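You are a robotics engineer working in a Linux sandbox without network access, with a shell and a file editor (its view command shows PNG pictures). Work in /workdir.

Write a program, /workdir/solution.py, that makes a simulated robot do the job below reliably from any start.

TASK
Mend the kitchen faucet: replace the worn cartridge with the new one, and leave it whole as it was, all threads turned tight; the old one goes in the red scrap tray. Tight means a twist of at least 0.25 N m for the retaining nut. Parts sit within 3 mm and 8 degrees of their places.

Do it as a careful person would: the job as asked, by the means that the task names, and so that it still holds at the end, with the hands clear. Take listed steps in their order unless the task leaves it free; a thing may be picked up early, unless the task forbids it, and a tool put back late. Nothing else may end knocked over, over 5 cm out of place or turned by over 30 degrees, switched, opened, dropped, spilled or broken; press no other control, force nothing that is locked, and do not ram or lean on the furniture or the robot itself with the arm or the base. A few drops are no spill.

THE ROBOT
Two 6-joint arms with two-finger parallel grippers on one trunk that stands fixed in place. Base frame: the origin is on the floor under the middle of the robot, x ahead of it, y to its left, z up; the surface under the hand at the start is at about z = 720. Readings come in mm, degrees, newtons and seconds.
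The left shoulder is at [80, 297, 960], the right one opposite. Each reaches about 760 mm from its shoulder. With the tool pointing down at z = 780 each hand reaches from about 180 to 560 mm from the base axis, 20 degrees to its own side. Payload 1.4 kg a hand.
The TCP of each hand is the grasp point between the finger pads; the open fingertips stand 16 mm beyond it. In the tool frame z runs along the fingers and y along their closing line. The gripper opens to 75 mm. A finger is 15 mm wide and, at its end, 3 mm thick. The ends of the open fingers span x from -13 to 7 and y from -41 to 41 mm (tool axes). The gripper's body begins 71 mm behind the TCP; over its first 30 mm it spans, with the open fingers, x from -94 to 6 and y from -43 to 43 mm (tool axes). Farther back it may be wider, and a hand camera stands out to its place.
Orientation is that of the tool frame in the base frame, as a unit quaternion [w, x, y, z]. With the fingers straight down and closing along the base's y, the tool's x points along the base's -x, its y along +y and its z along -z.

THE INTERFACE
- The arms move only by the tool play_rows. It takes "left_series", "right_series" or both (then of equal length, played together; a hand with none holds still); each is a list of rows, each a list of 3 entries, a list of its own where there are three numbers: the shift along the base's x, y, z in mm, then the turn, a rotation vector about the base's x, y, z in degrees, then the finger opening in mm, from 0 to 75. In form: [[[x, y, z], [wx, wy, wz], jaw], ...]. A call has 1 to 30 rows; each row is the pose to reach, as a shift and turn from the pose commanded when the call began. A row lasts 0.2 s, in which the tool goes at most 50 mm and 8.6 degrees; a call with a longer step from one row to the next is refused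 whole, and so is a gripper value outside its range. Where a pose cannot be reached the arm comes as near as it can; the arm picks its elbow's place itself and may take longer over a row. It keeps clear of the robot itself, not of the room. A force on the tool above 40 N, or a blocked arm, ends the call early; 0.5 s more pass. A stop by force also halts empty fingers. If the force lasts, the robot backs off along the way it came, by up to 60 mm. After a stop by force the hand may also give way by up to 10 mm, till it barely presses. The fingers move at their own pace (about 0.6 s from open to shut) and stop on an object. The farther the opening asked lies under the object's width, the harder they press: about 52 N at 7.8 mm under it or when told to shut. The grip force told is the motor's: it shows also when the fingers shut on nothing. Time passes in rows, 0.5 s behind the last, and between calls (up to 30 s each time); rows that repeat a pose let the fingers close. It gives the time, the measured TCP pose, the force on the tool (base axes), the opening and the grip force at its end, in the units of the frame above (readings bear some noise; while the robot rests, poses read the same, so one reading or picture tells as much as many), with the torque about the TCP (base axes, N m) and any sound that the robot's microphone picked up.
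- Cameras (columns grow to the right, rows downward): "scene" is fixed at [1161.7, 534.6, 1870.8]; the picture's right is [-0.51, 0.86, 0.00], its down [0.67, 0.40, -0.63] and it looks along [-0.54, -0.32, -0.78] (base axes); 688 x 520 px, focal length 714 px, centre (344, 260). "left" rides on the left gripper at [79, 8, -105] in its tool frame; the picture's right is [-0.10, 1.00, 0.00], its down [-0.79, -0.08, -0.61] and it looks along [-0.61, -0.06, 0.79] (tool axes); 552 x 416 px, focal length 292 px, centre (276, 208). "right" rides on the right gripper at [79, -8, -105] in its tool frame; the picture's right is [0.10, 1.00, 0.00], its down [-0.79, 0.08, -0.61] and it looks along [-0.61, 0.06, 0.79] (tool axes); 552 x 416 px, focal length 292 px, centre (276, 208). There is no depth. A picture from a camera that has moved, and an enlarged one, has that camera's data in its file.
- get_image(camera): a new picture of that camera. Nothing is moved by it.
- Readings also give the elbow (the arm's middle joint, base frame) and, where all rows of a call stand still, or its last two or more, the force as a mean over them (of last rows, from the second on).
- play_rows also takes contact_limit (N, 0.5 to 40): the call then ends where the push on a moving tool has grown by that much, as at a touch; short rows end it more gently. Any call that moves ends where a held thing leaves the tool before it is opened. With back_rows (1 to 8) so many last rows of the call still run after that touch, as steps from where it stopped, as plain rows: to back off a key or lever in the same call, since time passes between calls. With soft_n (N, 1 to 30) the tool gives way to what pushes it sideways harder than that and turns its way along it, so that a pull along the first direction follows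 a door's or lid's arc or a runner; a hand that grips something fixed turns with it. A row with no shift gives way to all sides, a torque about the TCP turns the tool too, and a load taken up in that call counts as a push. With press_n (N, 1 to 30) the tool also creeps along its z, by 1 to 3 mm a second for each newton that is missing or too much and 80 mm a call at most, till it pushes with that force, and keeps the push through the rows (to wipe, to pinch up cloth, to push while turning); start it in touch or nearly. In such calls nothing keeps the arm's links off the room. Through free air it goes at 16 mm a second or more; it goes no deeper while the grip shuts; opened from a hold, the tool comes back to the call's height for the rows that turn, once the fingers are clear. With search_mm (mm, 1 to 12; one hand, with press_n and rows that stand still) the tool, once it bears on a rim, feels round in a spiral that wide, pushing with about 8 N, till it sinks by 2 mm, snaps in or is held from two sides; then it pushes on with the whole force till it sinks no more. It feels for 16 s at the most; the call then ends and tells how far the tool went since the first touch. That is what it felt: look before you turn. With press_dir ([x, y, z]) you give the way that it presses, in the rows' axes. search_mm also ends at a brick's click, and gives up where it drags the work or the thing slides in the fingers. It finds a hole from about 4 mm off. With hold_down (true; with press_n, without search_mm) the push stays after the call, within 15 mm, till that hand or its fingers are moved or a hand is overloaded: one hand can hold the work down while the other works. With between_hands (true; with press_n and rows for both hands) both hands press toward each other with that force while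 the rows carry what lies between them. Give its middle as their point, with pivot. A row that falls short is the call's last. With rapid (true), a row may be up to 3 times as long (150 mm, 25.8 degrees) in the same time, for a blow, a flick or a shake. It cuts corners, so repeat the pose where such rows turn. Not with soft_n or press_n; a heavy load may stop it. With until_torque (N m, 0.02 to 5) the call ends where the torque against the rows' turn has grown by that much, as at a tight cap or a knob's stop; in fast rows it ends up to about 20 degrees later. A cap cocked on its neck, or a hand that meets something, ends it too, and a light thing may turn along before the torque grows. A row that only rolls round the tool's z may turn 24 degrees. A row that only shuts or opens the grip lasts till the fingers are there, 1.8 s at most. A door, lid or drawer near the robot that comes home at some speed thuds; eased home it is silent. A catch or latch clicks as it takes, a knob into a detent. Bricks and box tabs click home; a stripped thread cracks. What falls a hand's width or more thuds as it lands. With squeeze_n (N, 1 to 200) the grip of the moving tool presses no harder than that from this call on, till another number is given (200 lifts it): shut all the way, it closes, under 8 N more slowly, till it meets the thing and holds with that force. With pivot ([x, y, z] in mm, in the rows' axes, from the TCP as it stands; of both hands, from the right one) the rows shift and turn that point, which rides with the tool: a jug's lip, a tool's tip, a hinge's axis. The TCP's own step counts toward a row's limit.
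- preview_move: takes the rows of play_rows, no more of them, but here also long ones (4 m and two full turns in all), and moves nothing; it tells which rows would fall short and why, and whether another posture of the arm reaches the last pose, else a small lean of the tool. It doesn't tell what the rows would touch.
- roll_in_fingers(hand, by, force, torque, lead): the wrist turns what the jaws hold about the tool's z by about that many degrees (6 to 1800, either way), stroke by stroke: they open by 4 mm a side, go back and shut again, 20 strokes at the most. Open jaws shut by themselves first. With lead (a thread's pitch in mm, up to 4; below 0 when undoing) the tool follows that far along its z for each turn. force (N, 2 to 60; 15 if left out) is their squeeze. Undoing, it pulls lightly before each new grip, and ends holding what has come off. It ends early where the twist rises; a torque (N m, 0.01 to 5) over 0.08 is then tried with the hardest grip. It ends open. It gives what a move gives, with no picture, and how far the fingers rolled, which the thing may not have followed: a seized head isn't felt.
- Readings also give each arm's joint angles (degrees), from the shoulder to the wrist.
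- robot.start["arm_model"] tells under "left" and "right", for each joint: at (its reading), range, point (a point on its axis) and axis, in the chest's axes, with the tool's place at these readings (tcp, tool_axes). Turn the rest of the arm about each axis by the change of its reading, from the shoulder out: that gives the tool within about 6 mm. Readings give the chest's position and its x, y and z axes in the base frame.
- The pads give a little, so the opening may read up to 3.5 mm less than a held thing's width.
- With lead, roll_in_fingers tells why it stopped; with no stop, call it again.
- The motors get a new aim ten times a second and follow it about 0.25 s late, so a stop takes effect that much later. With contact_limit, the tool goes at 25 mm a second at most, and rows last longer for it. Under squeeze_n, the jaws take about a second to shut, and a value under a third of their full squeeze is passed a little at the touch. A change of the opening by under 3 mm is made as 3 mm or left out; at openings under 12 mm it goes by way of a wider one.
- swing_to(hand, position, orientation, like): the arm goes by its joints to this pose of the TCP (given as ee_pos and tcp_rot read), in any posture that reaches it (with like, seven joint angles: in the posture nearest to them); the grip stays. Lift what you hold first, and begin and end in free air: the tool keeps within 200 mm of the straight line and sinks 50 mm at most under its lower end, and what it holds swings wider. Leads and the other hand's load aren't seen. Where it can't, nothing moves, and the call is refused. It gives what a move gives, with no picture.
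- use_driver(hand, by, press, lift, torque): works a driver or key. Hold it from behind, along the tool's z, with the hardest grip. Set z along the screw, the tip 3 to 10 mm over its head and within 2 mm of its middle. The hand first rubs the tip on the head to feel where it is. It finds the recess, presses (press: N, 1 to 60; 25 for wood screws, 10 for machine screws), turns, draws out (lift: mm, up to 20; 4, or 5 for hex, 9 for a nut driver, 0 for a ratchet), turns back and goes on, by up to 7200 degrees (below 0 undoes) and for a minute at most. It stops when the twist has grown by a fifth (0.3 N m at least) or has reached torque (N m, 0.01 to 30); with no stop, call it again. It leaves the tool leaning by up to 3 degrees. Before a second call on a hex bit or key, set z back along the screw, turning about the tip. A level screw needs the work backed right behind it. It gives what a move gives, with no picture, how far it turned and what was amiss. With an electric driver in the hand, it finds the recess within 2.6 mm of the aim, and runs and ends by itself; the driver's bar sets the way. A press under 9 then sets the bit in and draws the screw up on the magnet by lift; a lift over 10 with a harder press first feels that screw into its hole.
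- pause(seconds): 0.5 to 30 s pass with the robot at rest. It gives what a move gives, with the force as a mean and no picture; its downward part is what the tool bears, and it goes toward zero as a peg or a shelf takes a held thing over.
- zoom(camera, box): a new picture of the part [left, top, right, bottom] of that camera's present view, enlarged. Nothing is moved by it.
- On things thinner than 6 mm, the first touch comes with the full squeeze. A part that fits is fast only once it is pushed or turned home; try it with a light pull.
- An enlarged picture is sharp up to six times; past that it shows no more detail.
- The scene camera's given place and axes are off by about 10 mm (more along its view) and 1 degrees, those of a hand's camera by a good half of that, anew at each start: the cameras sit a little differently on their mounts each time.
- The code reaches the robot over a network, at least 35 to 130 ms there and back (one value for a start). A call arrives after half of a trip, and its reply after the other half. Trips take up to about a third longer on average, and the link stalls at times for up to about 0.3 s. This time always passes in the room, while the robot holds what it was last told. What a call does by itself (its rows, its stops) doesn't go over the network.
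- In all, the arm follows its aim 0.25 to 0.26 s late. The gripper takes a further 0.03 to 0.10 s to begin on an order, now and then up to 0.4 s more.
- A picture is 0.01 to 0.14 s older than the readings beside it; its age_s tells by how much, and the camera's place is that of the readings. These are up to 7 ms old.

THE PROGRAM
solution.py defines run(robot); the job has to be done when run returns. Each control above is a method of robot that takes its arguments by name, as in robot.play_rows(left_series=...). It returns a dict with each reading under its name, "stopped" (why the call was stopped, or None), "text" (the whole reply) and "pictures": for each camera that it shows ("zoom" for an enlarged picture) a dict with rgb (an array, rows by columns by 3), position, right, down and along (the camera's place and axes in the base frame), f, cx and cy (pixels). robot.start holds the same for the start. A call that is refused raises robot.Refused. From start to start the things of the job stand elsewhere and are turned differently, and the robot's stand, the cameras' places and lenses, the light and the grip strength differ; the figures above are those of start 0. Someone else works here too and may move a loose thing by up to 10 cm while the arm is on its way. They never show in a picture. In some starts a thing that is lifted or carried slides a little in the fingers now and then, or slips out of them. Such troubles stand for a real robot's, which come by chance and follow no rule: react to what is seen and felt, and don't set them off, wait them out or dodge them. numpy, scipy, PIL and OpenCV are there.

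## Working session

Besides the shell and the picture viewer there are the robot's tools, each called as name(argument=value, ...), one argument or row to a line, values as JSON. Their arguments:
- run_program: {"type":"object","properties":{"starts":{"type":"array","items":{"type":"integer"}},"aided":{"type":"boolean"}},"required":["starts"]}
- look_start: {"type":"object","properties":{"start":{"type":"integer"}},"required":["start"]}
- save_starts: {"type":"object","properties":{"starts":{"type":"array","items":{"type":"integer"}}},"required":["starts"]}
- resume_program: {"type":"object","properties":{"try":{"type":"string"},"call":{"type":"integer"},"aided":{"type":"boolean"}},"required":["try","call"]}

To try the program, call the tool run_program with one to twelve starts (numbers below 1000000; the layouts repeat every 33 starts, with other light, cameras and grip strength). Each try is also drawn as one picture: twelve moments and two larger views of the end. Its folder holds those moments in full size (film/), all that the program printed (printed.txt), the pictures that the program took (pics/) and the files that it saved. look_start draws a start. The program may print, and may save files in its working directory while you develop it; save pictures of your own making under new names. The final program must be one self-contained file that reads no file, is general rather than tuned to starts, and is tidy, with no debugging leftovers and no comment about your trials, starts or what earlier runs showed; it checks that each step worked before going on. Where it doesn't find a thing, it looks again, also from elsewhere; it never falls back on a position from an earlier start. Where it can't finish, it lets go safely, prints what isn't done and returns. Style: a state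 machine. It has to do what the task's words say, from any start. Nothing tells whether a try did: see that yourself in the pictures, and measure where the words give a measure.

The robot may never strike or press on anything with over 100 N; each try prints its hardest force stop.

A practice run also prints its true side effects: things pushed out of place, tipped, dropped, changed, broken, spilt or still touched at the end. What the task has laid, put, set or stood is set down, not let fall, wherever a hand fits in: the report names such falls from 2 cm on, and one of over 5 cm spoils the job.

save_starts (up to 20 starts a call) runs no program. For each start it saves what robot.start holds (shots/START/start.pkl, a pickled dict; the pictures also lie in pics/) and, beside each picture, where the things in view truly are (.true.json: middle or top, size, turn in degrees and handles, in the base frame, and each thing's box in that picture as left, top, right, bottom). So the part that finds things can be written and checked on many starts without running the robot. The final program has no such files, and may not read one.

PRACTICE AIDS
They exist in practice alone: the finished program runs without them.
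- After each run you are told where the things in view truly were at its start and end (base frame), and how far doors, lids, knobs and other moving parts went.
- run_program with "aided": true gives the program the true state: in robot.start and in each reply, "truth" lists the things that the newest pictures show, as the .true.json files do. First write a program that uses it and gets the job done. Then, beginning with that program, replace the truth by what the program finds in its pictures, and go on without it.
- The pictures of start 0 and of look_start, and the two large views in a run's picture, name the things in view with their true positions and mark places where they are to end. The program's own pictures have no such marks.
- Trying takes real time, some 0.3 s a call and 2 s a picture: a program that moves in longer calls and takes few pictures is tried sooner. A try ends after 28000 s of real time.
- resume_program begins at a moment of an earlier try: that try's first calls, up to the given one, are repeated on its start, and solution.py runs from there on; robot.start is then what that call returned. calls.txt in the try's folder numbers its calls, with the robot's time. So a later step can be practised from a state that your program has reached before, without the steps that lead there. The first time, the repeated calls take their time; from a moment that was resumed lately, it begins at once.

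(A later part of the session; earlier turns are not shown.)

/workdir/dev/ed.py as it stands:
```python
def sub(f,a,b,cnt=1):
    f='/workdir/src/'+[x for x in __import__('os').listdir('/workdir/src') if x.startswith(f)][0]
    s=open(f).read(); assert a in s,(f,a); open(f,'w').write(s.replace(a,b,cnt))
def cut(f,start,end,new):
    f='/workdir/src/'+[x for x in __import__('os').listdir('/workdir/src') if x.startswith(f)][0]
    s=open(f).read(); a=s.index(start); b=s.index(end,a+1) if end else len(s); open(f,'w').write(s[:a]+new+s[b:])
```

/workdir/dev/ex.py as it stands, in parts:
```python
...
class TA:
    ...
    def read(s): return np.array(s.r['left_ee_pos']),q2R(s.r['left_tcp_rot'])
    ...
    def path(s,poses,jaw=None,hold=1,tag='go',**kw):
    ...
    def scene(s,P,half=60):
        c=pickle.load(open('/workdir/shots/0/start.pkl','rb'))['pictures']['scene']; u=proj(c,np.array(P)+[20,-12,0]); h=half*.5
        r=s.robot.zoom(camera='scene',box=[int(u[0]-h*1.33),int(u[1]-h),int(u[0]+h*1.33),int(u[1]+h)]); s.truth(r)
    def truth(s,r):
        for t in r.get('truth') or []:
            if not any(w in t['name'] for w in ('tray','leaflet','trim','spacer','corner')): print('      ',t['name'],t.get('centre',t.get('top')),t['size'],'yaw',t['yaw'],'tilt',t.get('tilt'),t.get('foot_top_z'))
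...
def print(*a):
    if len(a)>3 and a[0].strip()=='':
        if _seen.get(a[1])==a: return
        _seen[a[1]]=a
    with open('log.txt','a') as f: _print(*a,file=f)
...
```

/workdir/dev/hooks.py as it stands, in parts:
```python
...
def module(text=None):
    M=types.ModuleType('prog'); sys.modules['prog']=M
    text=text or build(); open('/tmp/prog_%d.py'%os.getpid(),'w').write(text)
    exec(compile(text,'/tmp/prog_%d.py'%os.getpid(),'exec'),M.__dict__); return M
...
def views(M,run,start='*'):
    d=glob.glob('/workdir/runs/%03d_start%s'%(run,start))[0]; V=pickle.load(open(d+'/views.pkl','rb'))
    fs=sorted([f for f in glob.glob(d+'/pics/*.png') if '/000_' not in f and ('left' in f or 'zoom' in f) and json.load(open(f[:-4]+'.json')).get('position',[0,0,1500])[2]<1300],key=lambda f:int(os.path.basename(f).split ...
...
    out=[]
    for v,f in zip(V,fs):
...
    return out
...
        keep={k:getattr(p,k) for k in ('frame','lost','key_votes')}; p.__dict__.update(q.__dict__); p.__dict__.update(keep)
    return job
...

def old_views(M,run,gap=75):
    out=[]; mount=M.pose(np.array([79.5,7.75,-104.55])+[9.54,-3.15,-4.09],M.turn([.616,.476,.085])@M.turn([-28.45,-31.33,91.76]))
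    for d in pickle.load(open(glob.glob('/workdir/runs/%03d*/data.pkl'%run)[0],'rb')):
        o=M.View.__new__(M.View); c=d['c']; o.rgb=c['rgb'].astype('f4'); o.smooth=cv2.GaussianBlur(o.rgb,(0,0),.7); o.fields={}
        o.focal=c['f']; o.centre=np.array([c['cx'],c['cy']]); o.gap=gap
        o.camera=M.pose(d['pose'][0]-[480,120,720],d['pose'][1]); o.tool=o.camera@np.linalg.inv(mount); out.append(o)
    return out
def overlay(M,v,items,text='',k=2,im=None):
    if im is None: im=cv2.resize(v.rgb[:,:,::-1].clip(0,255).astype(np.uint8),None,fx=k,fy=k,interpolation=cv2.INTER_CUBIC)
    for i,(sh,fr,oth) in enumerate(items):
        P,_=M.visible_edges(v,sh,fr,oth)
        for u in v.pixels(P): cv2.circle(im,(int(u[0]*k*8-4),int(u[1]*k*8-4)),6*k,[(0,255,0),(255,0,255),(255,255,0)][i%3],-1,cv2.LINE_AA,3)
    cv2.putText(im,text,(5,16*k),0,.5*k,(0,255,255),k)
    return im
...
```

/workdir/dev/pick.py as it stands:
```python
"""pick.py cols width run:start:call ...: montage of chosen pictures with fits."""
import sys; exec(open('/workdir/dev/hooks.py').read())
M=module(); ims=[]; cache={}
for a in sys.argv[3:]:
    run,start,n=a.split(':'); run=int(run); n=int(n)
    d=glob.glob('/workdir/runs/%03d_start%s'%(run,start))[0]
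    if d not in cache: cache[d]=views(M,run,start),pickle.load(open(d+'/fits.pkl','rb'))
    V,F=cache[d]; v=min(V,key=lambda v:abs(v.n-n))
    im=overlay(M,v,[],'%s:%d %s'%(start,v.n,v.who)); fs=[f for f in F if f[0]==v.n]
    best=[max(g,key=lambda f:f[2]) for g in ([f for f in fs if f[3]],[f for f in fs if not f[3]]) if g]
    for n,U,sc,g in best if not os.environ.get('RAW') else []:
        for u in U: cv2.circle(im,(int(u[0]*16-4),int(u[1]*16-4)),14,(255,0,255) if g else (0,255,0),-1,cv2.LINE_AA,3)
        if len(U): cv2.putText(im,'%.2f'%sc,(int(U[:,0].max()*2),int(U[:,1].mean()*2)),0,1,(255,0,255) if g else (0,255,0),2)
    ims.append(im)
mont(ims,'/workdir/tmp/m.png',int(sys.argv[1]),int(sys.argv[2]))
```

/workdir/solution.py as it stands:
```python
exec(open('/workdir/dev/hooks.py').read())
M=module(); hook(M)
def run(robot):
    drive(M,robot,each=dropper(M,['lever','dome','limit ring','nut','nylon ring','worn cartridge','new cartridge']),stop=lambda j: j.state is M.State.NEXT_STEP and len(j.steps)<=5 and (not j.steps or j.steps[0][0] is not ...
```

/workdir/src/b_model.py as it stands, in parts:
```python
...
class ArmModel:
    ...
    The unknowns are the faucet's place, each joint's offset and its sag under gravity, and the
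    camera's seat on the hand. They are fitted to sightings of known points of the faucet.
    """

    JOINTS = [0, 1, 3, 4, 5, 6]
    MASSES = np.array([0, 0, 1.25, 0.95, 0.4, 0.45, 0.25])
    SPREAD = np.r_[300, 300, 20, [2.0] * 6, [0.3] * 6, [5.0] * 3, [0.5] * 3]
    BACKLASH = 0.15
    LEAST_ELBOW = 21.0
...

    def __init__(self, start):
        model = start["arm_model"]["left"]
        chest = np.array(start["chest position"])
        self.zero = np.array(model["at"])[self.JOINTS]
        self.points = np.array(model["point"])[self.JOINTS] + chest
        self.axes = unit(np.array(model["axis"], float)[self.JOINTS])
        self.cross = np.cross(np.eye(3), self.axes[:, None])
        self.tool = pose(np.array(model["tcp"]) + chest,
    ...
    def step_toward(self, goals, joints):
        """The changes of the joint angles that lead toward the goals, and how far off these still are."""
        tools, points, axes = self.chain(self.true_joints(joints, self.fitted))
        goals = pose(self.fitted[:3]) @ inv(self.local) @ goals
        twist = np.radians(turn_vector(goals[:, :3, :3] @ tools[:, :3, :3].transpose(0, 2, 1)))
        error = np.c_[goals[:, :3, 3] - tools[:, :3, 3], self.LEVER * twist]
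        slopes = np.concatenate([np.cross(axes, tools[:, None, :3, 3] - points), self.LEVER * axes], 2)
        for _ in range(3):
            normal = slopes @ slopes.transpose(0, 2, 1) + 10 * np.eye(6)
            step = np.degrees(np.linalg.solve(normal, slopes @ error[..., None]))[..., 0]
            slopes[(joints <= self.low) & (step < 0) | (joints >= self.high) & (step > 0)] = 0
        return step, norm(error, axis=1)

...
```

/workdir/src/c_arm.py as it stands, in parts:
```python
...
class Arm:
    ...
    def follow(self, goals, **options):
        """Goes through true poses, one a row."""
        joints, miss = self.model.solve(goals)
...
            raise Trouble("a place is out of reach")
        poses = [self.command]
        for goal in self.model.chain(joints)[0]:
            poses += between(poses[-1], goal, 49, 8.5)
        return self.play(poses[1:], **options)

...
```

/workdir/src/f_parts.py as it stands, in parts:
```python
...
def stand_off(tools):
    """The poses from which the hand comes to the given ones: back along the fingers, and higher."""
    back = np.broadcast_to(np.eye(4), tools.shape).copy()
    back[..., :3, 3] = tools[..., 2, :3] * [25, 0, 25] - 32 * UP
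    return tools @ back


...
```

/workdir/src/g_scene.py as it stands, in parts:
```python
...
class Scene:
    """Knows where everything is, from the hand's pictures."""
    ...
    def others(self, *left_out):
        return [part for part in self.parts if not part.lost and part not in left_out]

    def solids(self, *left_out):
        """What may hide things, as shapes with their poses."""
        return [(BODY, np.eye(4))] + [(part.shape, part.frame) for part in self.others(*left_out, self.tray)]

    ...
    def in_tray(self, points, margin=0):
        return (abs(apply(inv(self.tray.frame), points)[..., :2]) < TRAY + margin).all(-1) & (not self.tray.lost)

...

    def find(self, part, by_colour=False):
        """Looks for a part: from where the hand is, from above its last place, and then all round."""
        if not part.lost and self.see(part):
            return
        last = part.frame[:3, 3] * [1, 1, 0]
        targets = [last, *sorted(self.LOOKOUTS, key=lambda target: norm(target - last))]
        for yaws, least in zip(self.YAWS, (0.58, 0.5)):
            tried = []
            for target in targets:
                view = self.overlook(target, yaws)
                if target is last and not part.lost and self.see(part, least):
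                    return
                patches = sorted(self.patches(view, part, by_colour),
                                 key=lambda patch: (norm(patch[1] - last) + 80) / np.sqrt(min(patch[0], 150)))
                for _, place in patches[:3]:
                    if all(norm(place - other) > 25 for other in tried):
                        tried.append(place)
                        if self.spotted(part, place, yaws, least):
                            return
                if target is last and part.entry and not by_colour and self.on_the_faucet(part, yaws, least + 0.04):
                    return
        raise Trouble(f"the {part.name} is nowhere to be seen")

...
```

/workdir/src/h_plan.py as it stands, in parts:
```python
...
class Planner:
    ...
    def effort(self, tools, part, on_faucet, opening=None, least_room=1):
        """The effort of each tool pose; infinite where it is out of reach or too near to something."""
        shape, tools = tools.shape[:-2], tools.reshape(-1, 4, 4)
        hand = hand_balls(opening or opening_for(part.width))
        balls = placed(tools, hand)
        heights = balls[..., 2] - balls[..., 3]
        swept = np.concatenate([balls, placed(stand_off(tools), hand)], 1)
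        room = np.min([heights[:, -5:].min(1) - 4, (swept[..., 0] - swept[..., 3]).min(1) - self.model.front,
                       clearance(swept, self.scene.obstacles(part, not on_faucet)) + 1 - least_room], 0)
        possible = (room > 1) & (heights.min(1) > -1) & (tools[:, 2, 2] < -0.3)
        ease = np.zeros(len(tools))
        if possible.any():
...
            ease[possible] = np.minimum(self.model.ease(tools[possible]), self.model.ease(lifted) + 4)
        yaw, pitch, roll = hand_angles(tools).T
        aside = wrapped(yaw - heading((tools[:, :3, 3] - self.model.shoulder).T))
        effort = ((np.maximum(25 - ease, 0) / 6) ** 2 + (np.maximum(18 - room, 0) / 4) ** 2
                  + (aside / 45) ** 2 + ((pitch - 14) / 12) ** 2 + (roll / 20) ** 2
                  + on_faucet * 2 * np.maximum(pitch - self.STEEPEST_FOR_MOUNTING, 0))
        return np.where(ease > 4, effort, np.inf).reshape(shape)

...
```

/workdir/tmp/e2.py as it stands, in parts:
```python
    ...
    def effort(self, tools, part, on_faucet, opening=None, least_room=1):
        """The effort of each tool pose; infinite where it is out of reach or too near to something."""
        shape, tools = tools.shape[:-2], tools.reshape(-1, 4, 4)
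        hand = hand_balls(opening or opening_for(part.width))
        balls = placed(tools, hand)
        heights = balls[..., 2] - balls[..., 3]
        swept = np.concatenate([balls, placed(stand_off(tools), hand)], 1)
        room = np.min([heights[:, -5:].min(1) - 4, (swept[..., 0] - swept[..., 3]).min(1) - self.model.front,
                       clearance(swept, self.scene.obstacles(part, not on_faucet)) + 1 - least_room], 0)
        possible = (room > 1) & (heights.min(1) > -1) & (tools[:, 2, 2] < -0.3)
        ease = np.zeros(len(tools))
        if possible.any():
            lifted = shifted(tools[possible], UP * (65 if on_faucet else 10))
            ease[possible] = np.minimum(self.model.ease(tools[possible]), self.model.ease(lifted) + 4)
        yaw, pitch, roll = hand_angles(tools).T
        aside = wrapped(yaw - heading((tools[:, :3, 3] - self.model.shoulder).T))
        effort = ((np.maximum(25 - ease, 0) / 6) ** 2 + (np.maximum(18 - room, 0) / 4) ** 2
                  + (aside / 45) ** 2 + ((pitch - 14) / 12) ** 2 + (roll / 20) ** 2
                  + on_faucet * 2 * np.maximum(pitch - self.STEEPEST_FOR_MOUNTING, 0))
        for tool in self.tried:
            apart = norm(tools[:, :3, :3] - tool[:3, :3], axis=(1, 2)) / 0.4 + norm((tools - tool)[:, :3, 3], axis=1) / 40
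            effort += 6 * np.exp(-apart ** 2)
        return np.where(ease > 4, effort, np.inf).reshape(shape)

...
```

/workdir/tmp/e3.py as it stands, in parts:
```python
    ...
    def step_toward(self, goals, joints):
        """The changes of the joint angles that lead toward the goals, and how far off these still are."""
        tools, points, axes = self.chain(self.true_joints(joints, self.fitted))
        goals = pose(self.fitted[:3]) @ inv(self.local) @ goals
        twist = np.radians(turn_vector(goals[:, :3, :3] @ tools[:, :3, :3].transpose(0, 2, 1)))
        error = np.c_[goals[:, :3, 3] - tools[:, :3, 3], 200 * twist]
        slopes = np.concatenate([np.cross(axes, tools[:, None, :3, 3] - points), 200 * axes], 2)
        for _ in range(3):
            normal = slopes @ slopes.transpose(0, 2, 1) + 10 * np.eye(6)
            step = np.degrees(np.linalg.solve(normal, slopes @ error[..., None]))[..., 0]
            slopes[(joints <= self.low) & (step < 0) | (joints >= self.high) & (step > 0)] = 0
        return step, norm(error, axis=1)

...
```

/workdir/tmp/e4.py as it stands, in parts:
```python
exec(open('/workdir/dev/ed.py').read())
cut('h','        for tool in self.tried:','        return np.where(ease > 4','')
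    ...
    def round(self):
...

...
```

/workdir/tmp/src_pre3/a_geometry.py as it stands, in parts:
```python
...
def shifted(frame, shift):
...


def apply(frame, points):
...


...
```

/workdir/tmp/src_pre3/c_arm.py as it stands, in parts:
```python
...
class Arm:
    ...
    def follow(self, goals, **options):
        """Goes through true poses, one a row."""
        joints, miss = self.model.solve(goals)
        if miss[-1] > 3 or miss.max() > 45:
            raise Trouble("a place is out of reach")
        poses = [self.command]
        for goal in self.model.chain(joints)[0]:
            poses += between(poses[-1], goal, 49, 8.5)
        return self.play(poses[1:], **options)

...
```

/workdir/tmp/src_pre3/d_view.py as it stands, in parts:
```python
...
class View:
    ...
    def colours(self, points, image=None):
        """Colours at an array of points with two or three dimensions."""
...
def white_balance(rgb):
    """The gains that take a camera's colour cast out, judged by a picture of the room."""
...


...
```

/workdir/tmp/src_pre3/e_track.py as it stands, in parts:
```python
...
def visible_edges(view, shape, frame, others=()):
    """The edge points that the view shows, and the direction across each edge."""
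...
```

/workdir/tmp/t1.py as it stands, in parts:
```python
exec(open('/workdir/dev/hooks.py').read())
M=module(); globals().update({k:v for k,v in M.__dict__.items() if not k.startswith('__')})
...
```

View /workdir/tmp/m.png

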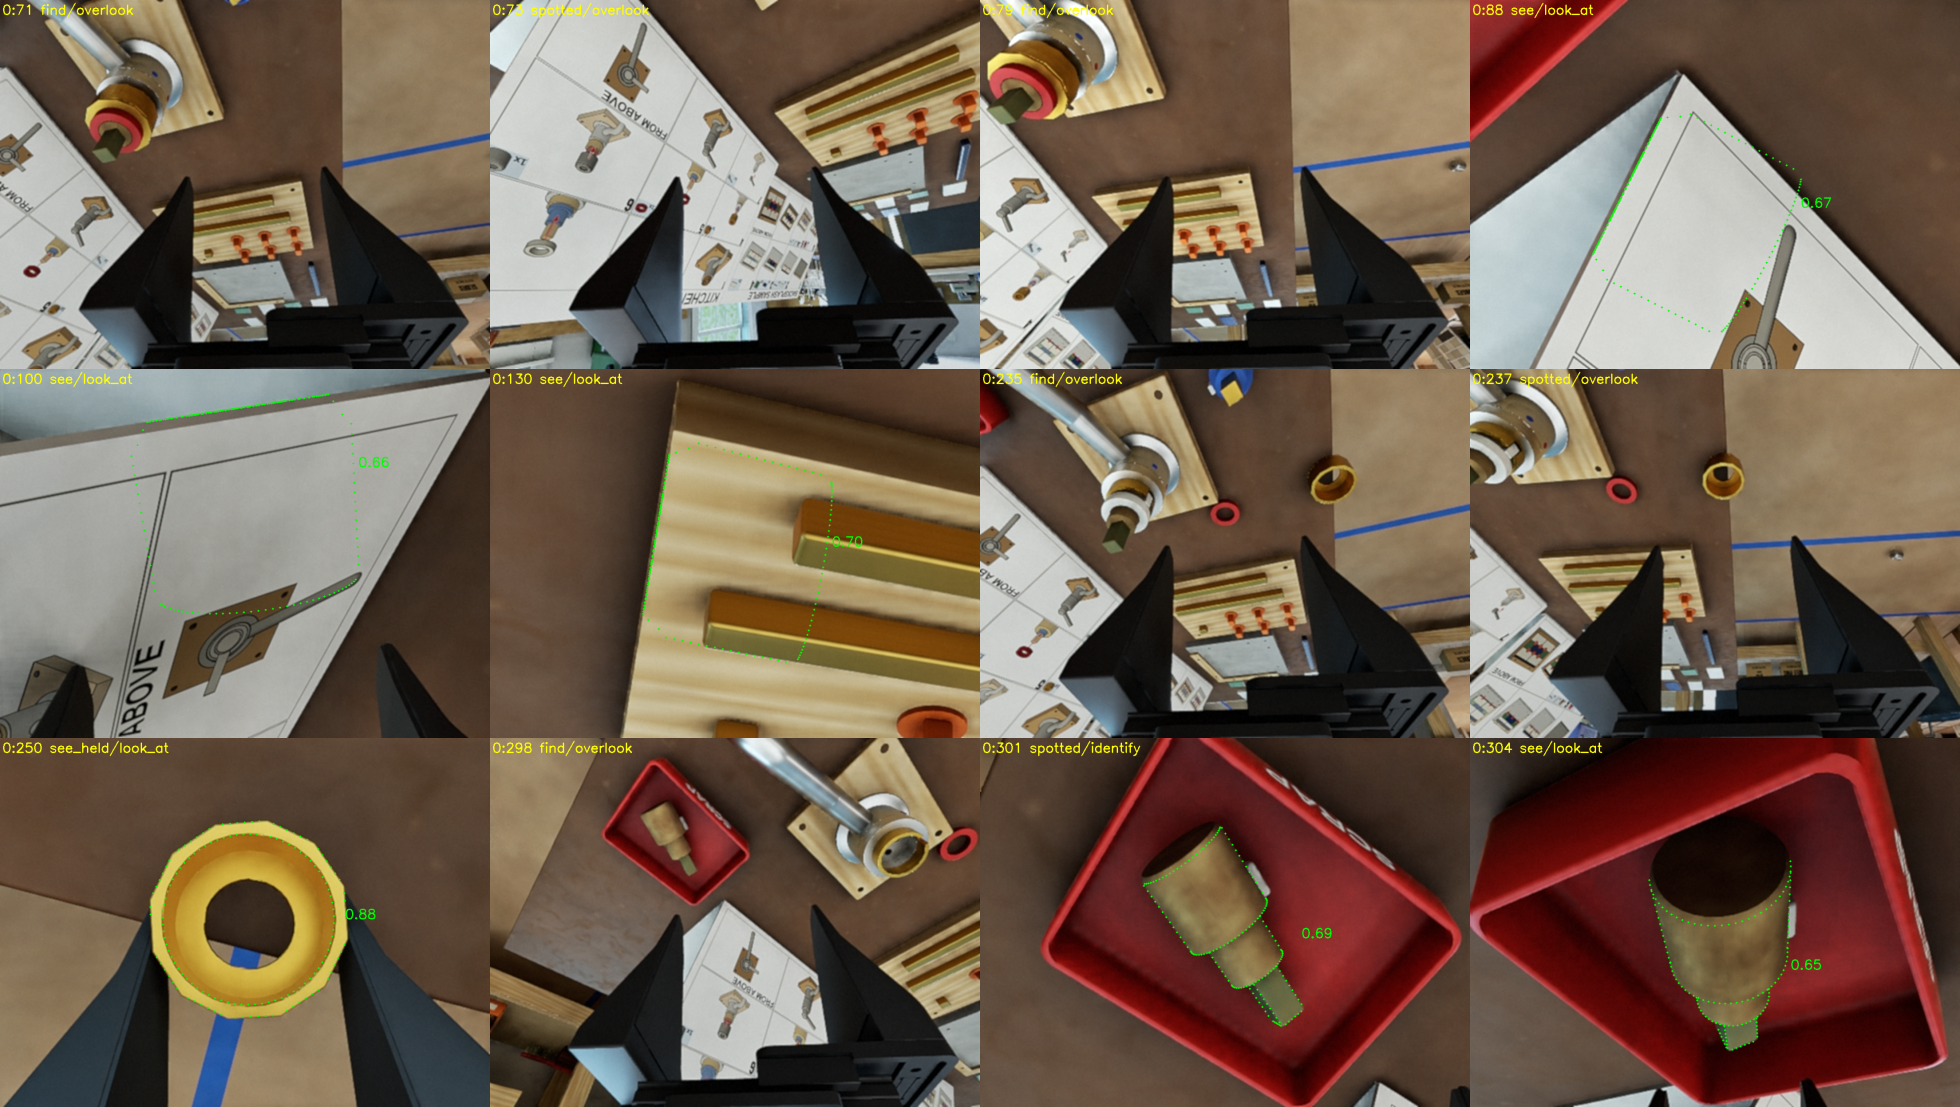

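```bash
cd /workdir; python - <<'X'
s=open('/workdir/dev/hooks.py').read()
a=s.index("    out=[]\n    for v,f in zip(V,fs):"); b=s.index("def old_views")
s=s[:a]+'''    js=sorted(glob.glob(d+'/job_*.pkl')); gains=getattr(pickle.load(open(js[0],'rb')).arm.model,'gains',1) if js else 1
    class Lazy(M.View):
        def __init__(o): pass
        def __getattr__(o,k):
            if k not in('rgb','smooth','fields'): raise AttributeError(k)
            o.rgb=(cv2.imread(o.file)[:,:,::-1]*gains).astype('f4'); o.smooth=cv2.GaussianBlur(o.rgb,(0,0),.7); o.fields={}; return getattr(o,k)
        def free(o):
            for k in('rgb','smooth','fields'): o.__dict__.pop(k,None)
    out=[]
    for v,f in zip(V,fs):
        o=Lazy(); o.__dict__.update(v); o.file=f; out.append(o)
    return out
def jobs(M,run,start):
    """(call, file) of each saved state."""
    return [(int(os.path.basename(f)[4:8]),f) for f in sorted(glob.glob('/workdir/runs/%03d_start%s/job_*.pkl'%(run,start)))]
def load(M,f):
    job=pickle.load(open(f,'rb')); job.planner.__dict__.setdefault('tried',[])
    for p,q in zip(job.scene.parts,M.Scene(job.arm).parts):
        keep={k:getattr(p,k) for k in ('frame','lost','key_votes')}; p.__dict__.update(q.__dict__); p.__dict__.update(keep)
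    return job
def job_at(M,run,start,n): return load(M,[f for k,f in jobs(M,run,start) if k<n][-1])

'''+s[b:]
s=s.replace("v.rgb[:,:,::-1].astype(np.uint8)","v.rgb[:,:,::-1].clip(0,255).astype(np.uint8)")
open('/workdir/dev/hooks.py','w').write(s)
X
cat > tmp/e6.py <<'X'
exec(open('/workdir/dev/ed.py').read())
sub('b','200 * twist]','self.LEVER * twist]'); sub('b','200 * axes]','self.LEVER * axes]')
sub('b','''    LEAST_ELBOW = 21.0
''','''    LEAST_ELBOW = 21.0
    LEVER = 120.0  # mm of shift that count as much as a radian of turn
''')
sub('c','if miss[-1] > 3 or miss.max() > 45:','if miss[-1] > 15 or miss.max() > 45:')
sub('h','''            lifted = shifted(tools[possible], UP * (65 if on_faucet else 10))
''','''            lifted = shifted(tools[possible], 65 * UP) if on_faucet else stand_off(tools[possible])
''')
X
python tmp/e6.py; python tmp/t1.py | cut -c1-80; python - <<'X'
exec(open('/workdir/dev/hooks.py').read()); M=module()
V=views(M,32,'0'); v=[v for v in V if 'identify' in v.who][5]; print(v.n, list(v.truth), v.truth['dome cover'] if 'dome cover' in v.truth else '')
for s in '0178': print(s,sum('identify' in v.who for v in views(M,32,s)))
X
```

```text
032_start0/job_0250_* [-415.85  177.74  203.81]
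   [ 79. 202.  85.] [109. -40.   1.] [-19.  62.  67.  51.  49.  87.] 0
   [ 79. 202. 188.] [109. -40.   1.] [-19.  53.  60.  67.  49.  87.] 0
   [ 75. 195. 188.] [ 89. -30.   1.] [-16.  63.  36.  86.  60.  72.] 8
   [ 72. 187. 188.] [ 70. -20.   0.] [-11.  62.  33.  86.  71.  59.] 20
   [ 69. 180. 188.] [ 50. -10.   0.] [-6. 67. 21. 86. 81. 42.] 31
   [ 66. 173. 188.] [31. -0.  0.] [-2. 65. 21. 86. 88. 27.] 18
   [ 63. 165. 188.] [12. 10.  0.] [ 1. 53. 43. 73. 91. 11.] 0
   [ 60. 158. 188.] [-8. 19. -0.] [ 2. 39. 69. 52. 87. -7.] 0
   [ 56. 151. 188.] [-27.  29.  -0.] [  1.  30.  84.  37.  76. -25.] 0
   [ 53. 143. 188.] [-47.  39.  -0.] [ -2.  28.  91.  32.  60. -44.] 0
   [ 51. 139. 161.] [-60.  46.  -0.] [ -5.  32.  92.  31.  48. -58.] 0
   [ 51. 139.  79.] [-60.  46.  -0.] [ -5.  41.  99.  16.  48. -58.] 0
032_start7/job_0589_* [-469.64  128.15  205.34]
   [-173. -159.  117.] [ 52. -14.  16.] [33. 55. 63. 79. 76. 82.] 0
   [-173. -159.  176.] [ 45. -13.  14.] [34. 49. 59. 86. 79. 78.] 6
   [-173. -159.  176.] [24. -9. 10.] [37. 50. 55. 86. 85. 62.] 4
   [-173. -158.  176.] [ 3. -5.  6.] [40. 50. 54. 83. 89. 44.] 0
   [-173. -158.  176.] [-18.  -1.   1.] [41. 45. 62. 74. 89. 25.] 0
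   [-173. -158.  176.] [-39.   3.  -3.] [42. 40. 69. 67. 86.  5.] 0
   [-173. -158.  176.] [-60.   7.  -8.] [ 42.  39.  72.  65.  79. -17.] 0
   [-173. -158.  176.] [-81.  11. -12.] [ 41.  40.  69.  70.  72. -39.] 0
   [-173. -157.  176.] [-102.   15.  -17.] [ 41.  46.  60.  82.  68. -63.] 0
   [-173. -157.  176.] [-123.   19.  -21.] [ 41.  46.  60.  86.  68. -85.] 14
   [-173. -157.   83.] [-123.   19.  -21.] [ 41.  60.  58.  82.  68. -87.] 0
87 ['new cartridge', 'dome cover', 'lever handle', 'red scrap tray', 'scrap tray', 'short edge trim', 'faucet leaflet', 'long edge trim', 'tee spacer', 'worn cartridge', 'corner block', 'limit ring', 'retaining nut'] {'name': 'dome cover', 'centre': [1566.0, 1255.0, 28.0], 'size': [56.0, 56.0, 45.0], 'yaw': 158.0, 'tilt': 90, 'foot_top_z': [-2.0, 58.0]}
0 42
1 54
7 29
8 137
```

```bash
cd /workdir; cat > tmp/col.py <<'X'
exec(open('/workdir/dev/hooks.py').read())
M=module(); globals().update({k:v for k,v in M.__dict__.items() if not k.startswith('__')})
R={}
for run in (27,31,32):
  for d in sorted(glob.glob('/workdir/runs/%03d_start*'%run)):
    s=d.split('start')[1]; V=views(M,run,s); J=jobs(M,run,s); byn={v.n:v for v in V}; seen=set()
    g=pickle.load(open(J[0][1],'rb')).arm.model
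    for n,f in J:
        v=byn.get(n)
        if v is None or 'see/look_at' not in v.who or n in seen: continue
        seen.add(n); job=pickle.load(open(f,'rb'))
        if not hasattr(g,'gains'): v.rgb=(v.rgb*white_balance(g.picture['rgb'])).astype('f4'); v.smooth=cv2.GaussianBlur(v.rgb,(0,0),.7); v.fields={}
        for p in ([job.part] if job.part else [job.scene.new]):
            if p.on_faucet or p.lost or job.state.name=='RECOVER': continue
            P,A=visible_edges(v,p.shape,p.frame)
            if len(P)<20: continue
            C=np.array([v.colours(P+k*A,v.smooth) for k in(-1.5,1.5)])
            R.setdefault(p.name,[]).append([c(C).any(0).mean() for c in(is_pale,is_red,is_blue,is_olive,is_brass)]+[run,int(s),n,p.fallen])
        v.free()
pickle.dump(R,open('/tmp/col.pkl','wb'))
for k,a in R.items():
    a=np.array(a); print(k,len(a)); 
    for q in(0,10,50,90,100): print('  ',q,np.percentile(a[:,:5],q,axis=0))
X
time python tmp/col.py
```

```text
new cartridge 65
   0 [0.02 0.   0.   0.   0.  ]
   10 [0.1  0.   0.39 0.01 0.  ]
   50 [0.16 0.   0.66 0.03 0.17]
   90 [0.36 0.01 0.73 0.22 0.24]
   100 [0.49 0.03 0.78 0.84 0.31]
lever 35
   0 [0.58 0.   0.   0.   0.  ]
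   10 [0.61 0.   0.   0.02 0.  ]
   50 [0.65 0.   0.   0.16 0.09]
   90 [0.74 0.   0.   0.28 0.21]
   100 [0.81 0.   0.03 0.35 0.39]
dome 50
   0 [0.   0.   0.   0.02 0.  ]
   10 [0.   0.   0.   0.03 0.  ]
   50 [0.66 0.   0.   0.28 0.09]
   90 [0.93 0.   0.   0.48 0.2 ]
   100 [0.97 0.   0.   0.6  0.37]
limit ring 34
   0 [0.   0.84 0.   0.   0.  ]
   10 [0.   0.89 0.   0.   0.  ]
   50 [0.   0.94 0.   0.02 0.  ]
   90 [0.03 0.96 0.   0.09 0.  ]
   100 [0.05 1.   0.   0.11 0.01]
nut 31
   0 [0. 0. 0. 0. 0.]
   10 [0.   0.   0.   0.04 0.69]
   50 [0.   0.   0.   0.21 0.99]
   90 [0.   0.   0.   0.53 1.  ]
   100 [0.16 0.   0.   0.57 1.  ]
nylon ring 27
   0 [0.76 0.   0.   0.01 0.  ]
   10 [0.83 0.   0.   0.03 0.  ]
   50 [0.9  0.   0.   0.13 0.  ]
   90 [0.97 0.   0.   0.25 0.  ]
   100 [0.99 0.   0.   0.31 0.  ]
worn cartridge 32
   0 [0. 0. 0. 0. 0.]
   10 [0.   0.43 0.   0.37 0.07]
   50 [0.09 0.47 0.   0.63 0.19]
   90 [0.12 0.51 0.   0.71 0.3 ]
   100 [0.15 0.6  0.74 0.88 0.44]
real	0m15.542s
user	0m7.966s
sys	0m1.653s
```

```bash
cd /workdir; python - <<'X'
import pickle,numpy as np
np.set_printoptions(precision=2,suppress=True,linewidth=200)
R=pickle.load(open('/tmp/col.pkl','rb'))
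for k,i,t in(('dome',0,.5),('nut',4,.6),('new cartridge',2,.4),('worn cartridge',3,.4)):
    print(k,[(round(r[i],2),*map(int,r[5:])) for r in R[k] if r[i]<t])
X
cat > tmp/e7.py <<'X'
exec(open('/workdir/dev/ed.py').read())
sub('g','''    def find(self, part, by_colour=False):''','''    def likeness(self, view, part, frame):
        """From 0 to 1, whether a shape that suits the picture may be the part: by its colour and where it lies."""
        points, across = visible_edges(view, part.shape, frame, self.solids(part))
        if len(points) < 20:
            return 0.0
        coloured = np.any([part.colour(view.colours(points + side * across, view.smooth)) for side in (-1.5, 1.5)], 0)
        middle = apply(frame, part.middle)
        open_table = norm(self.GRID[self.bare] - middle * [1, 1, 0], axis=1).min() < 30
        possible = open_table or (abs(middle[:2]) < BOARD + 10).all() or self.in_tray(middle, 10)
        taken = any(norm(apply(other.frame, other.middle) - middle) < 12 for other in self.others(part, self.tray))
        return min(1.0, 0.5 + 2 * coloured.mean()) * (possible and not taken or part in (self.tray, self.new) and not self.started)

    def find(self, part, by_colour=False):''')
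X
python dev/pick.py 4 490 32:0:321 32:0:324 32:7:572 32:1:52 32:1:55 32:8:52 32:8:55 32:8:170
```

```text
dome [(np.float64(0.0), 32, 0, 130, 1), (np.float64(0.0), 32, 0, 132, 1), (np.float64(0.0), 32, 0, 134, 1), (np.float64(0.0), 32, 0, 136, 1), (np.float64(0.0), 32, 1, 497, 1), (np.float64(0.0), 32, 1, 553, 1), (np.float64(0.0), 32, 1, 558, 1), (np.float64(0.0), 32, 1, 582, 1), (np.float64(0.0), 32, 8, 244, 1), (np.float64(0.0), 32, 8, 269, 1), (np.float64(0.0), 32, 8, 271, 1), (np.float64(0.0), 32, 8, 273, 1), (np.float64(0.0), 32, 8, 275, 1), (np.float64(0.0), 32, 8, 277, 1), (np.float64(0.0), 32, 8, 279, 1), (np.float64(0.0), 32, 8, 281, 1), (np.float64(0.11), 32, 8, 283, 1)]
nut [(np.float64(0.01), 32, 8, 772, 1), (np.float64(0.07), 32, 8, 1285, 1), (np.float64(0.0), 32, 8, 1287, 1)]
new cartridge [(np.float64(0.0), 32, 0, 499, 0), (np.float64(0.0), 32, 0, 517, 0), (np.float64(0.38), 32, 7, 621, 0), (np.float64(0.39), 32, 7, 623, 0), (np.float64(0.39), 32, 7, 625, 0), (np.float64(0.38), 32, 7, 627, 0), (np.float64(0.38), 32, 7, 629, 0), (np.float64(0.39), 32, 7, 631, 0), (np.float64(0.36), 32, 7, 633, 0)]
worn cartridge [(np.float64(0.38), 31, 11, 222, 0), (np.float64(0.31), 31, 72, 215, 0), (np.float64(0.17), 32, 0, 458, 0), (np.float64(0.0), 32, 0, 477, 0), (np.float64(0.37), 32, 7, 564, 1)]
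```

View /workdir/tmp/m.png

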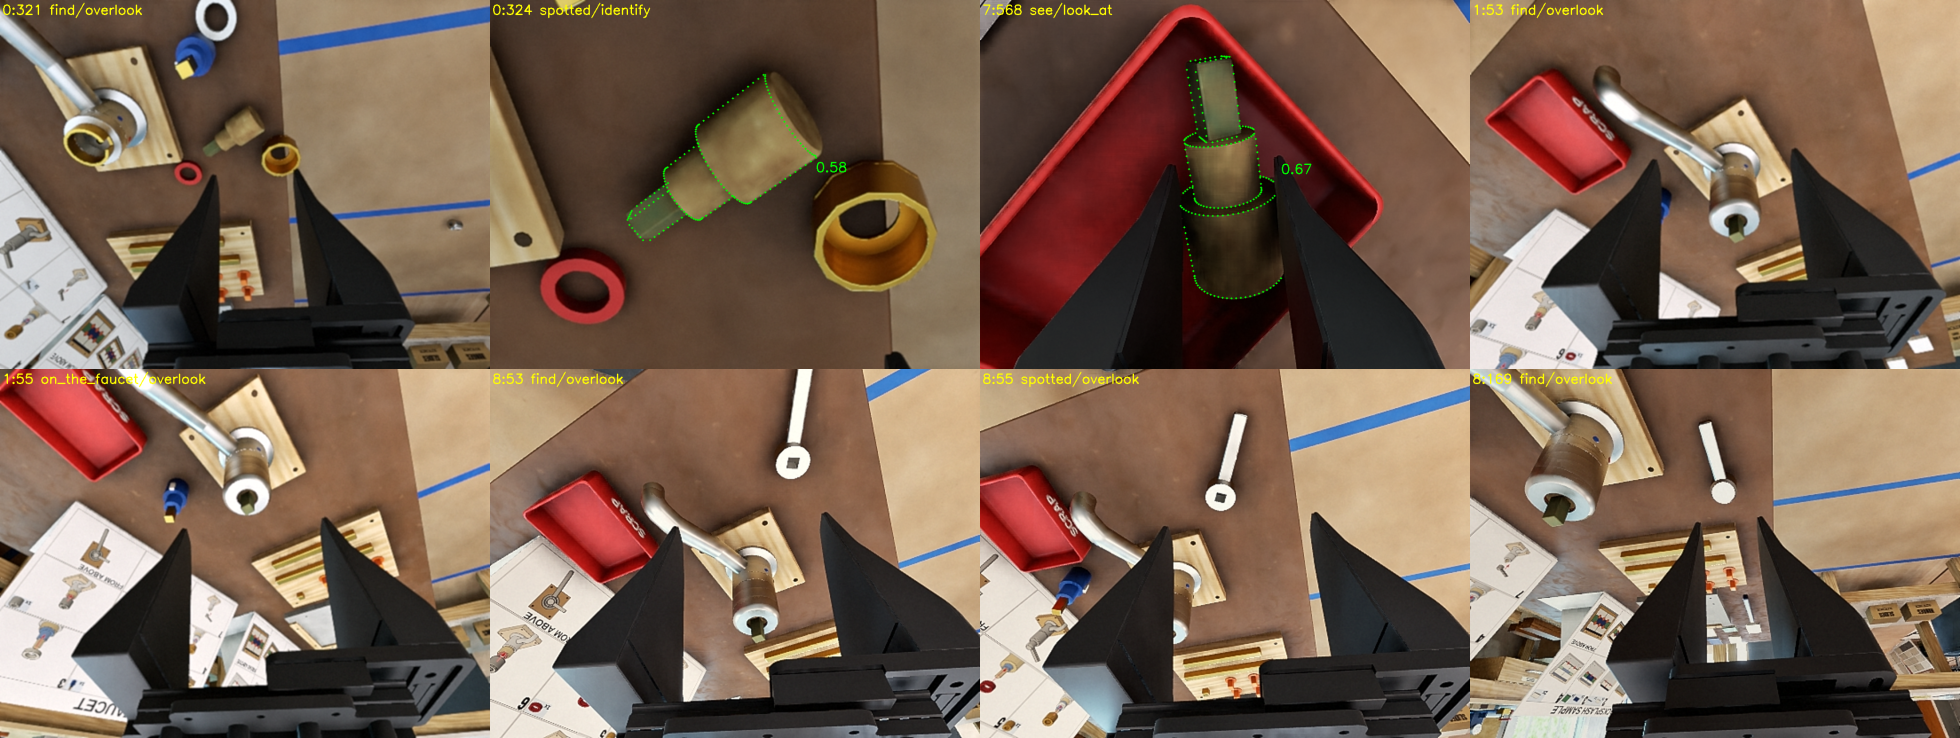

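```bash
cd /workdir; ls; wc -l src/*.py; cat dev/sol.sh; cat tmp/e7.py
```

```text
dev
pics
runs
shots
solution.py
src
start0
tmp
  123 src/a_geometry.py
  153 src/b_model.py
  138 src/c_arm.py
  186 src/d_view.py
  166 src/e_track.py
  173 src/f_parts.py
  360 src/g_scene.py
  180 src/h_plan.py
  321 src/i_job.py
 1800 total
#!/bin/bash
# sol.sh 'drive args'
cat > /workdir/solution.py <<X
exec(open('/workdir/dev/hooks.py').read())
M=module(); hook(M)
def run(robot):
    drive(M,robot,$1)
X
cd /workdir; python -c "
exec(open('/workdir/dev/hooks.py').read()); M=module()"
exec(open('/workdir/dev/ed.py').read())
sub('g','''    def find(self, part, by_colour=False):''','''    def likeness(self, view, part, frame):
        """From 0 to 1, whether a shape that suits the picture may be the part: by its colour and where it lies."""
        points, across = visible_edges(view, part.shape, frame, self.solids(part))
        if len(points) < 20:
            return 0.0
        coloured = np.any([part.colour(view.colours(points + side * across, view.smooth)) for side in (-1.5, 1.5)], 0)
        middle = apply(frame, part.middle)
        open_table = norm(self.GRID[self.bare] - middle * [1, 1, 0], axis=1).min() < 30
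        possible = open_table or (abs(middle[:2]) < BOARD + 10).all() or self.in_tray(middle, 10)
        taken = any(norm(apply(other.frame, other.middle) - middle) < 12 for other in self.others(part, self.tray))
        return min(1.0, 0.5 + 2 * coloured.mean()) * (possible and not taken or part in (self.tray, self.new) and not self.started)

    def find(self, part, by_colour=False):''')
```

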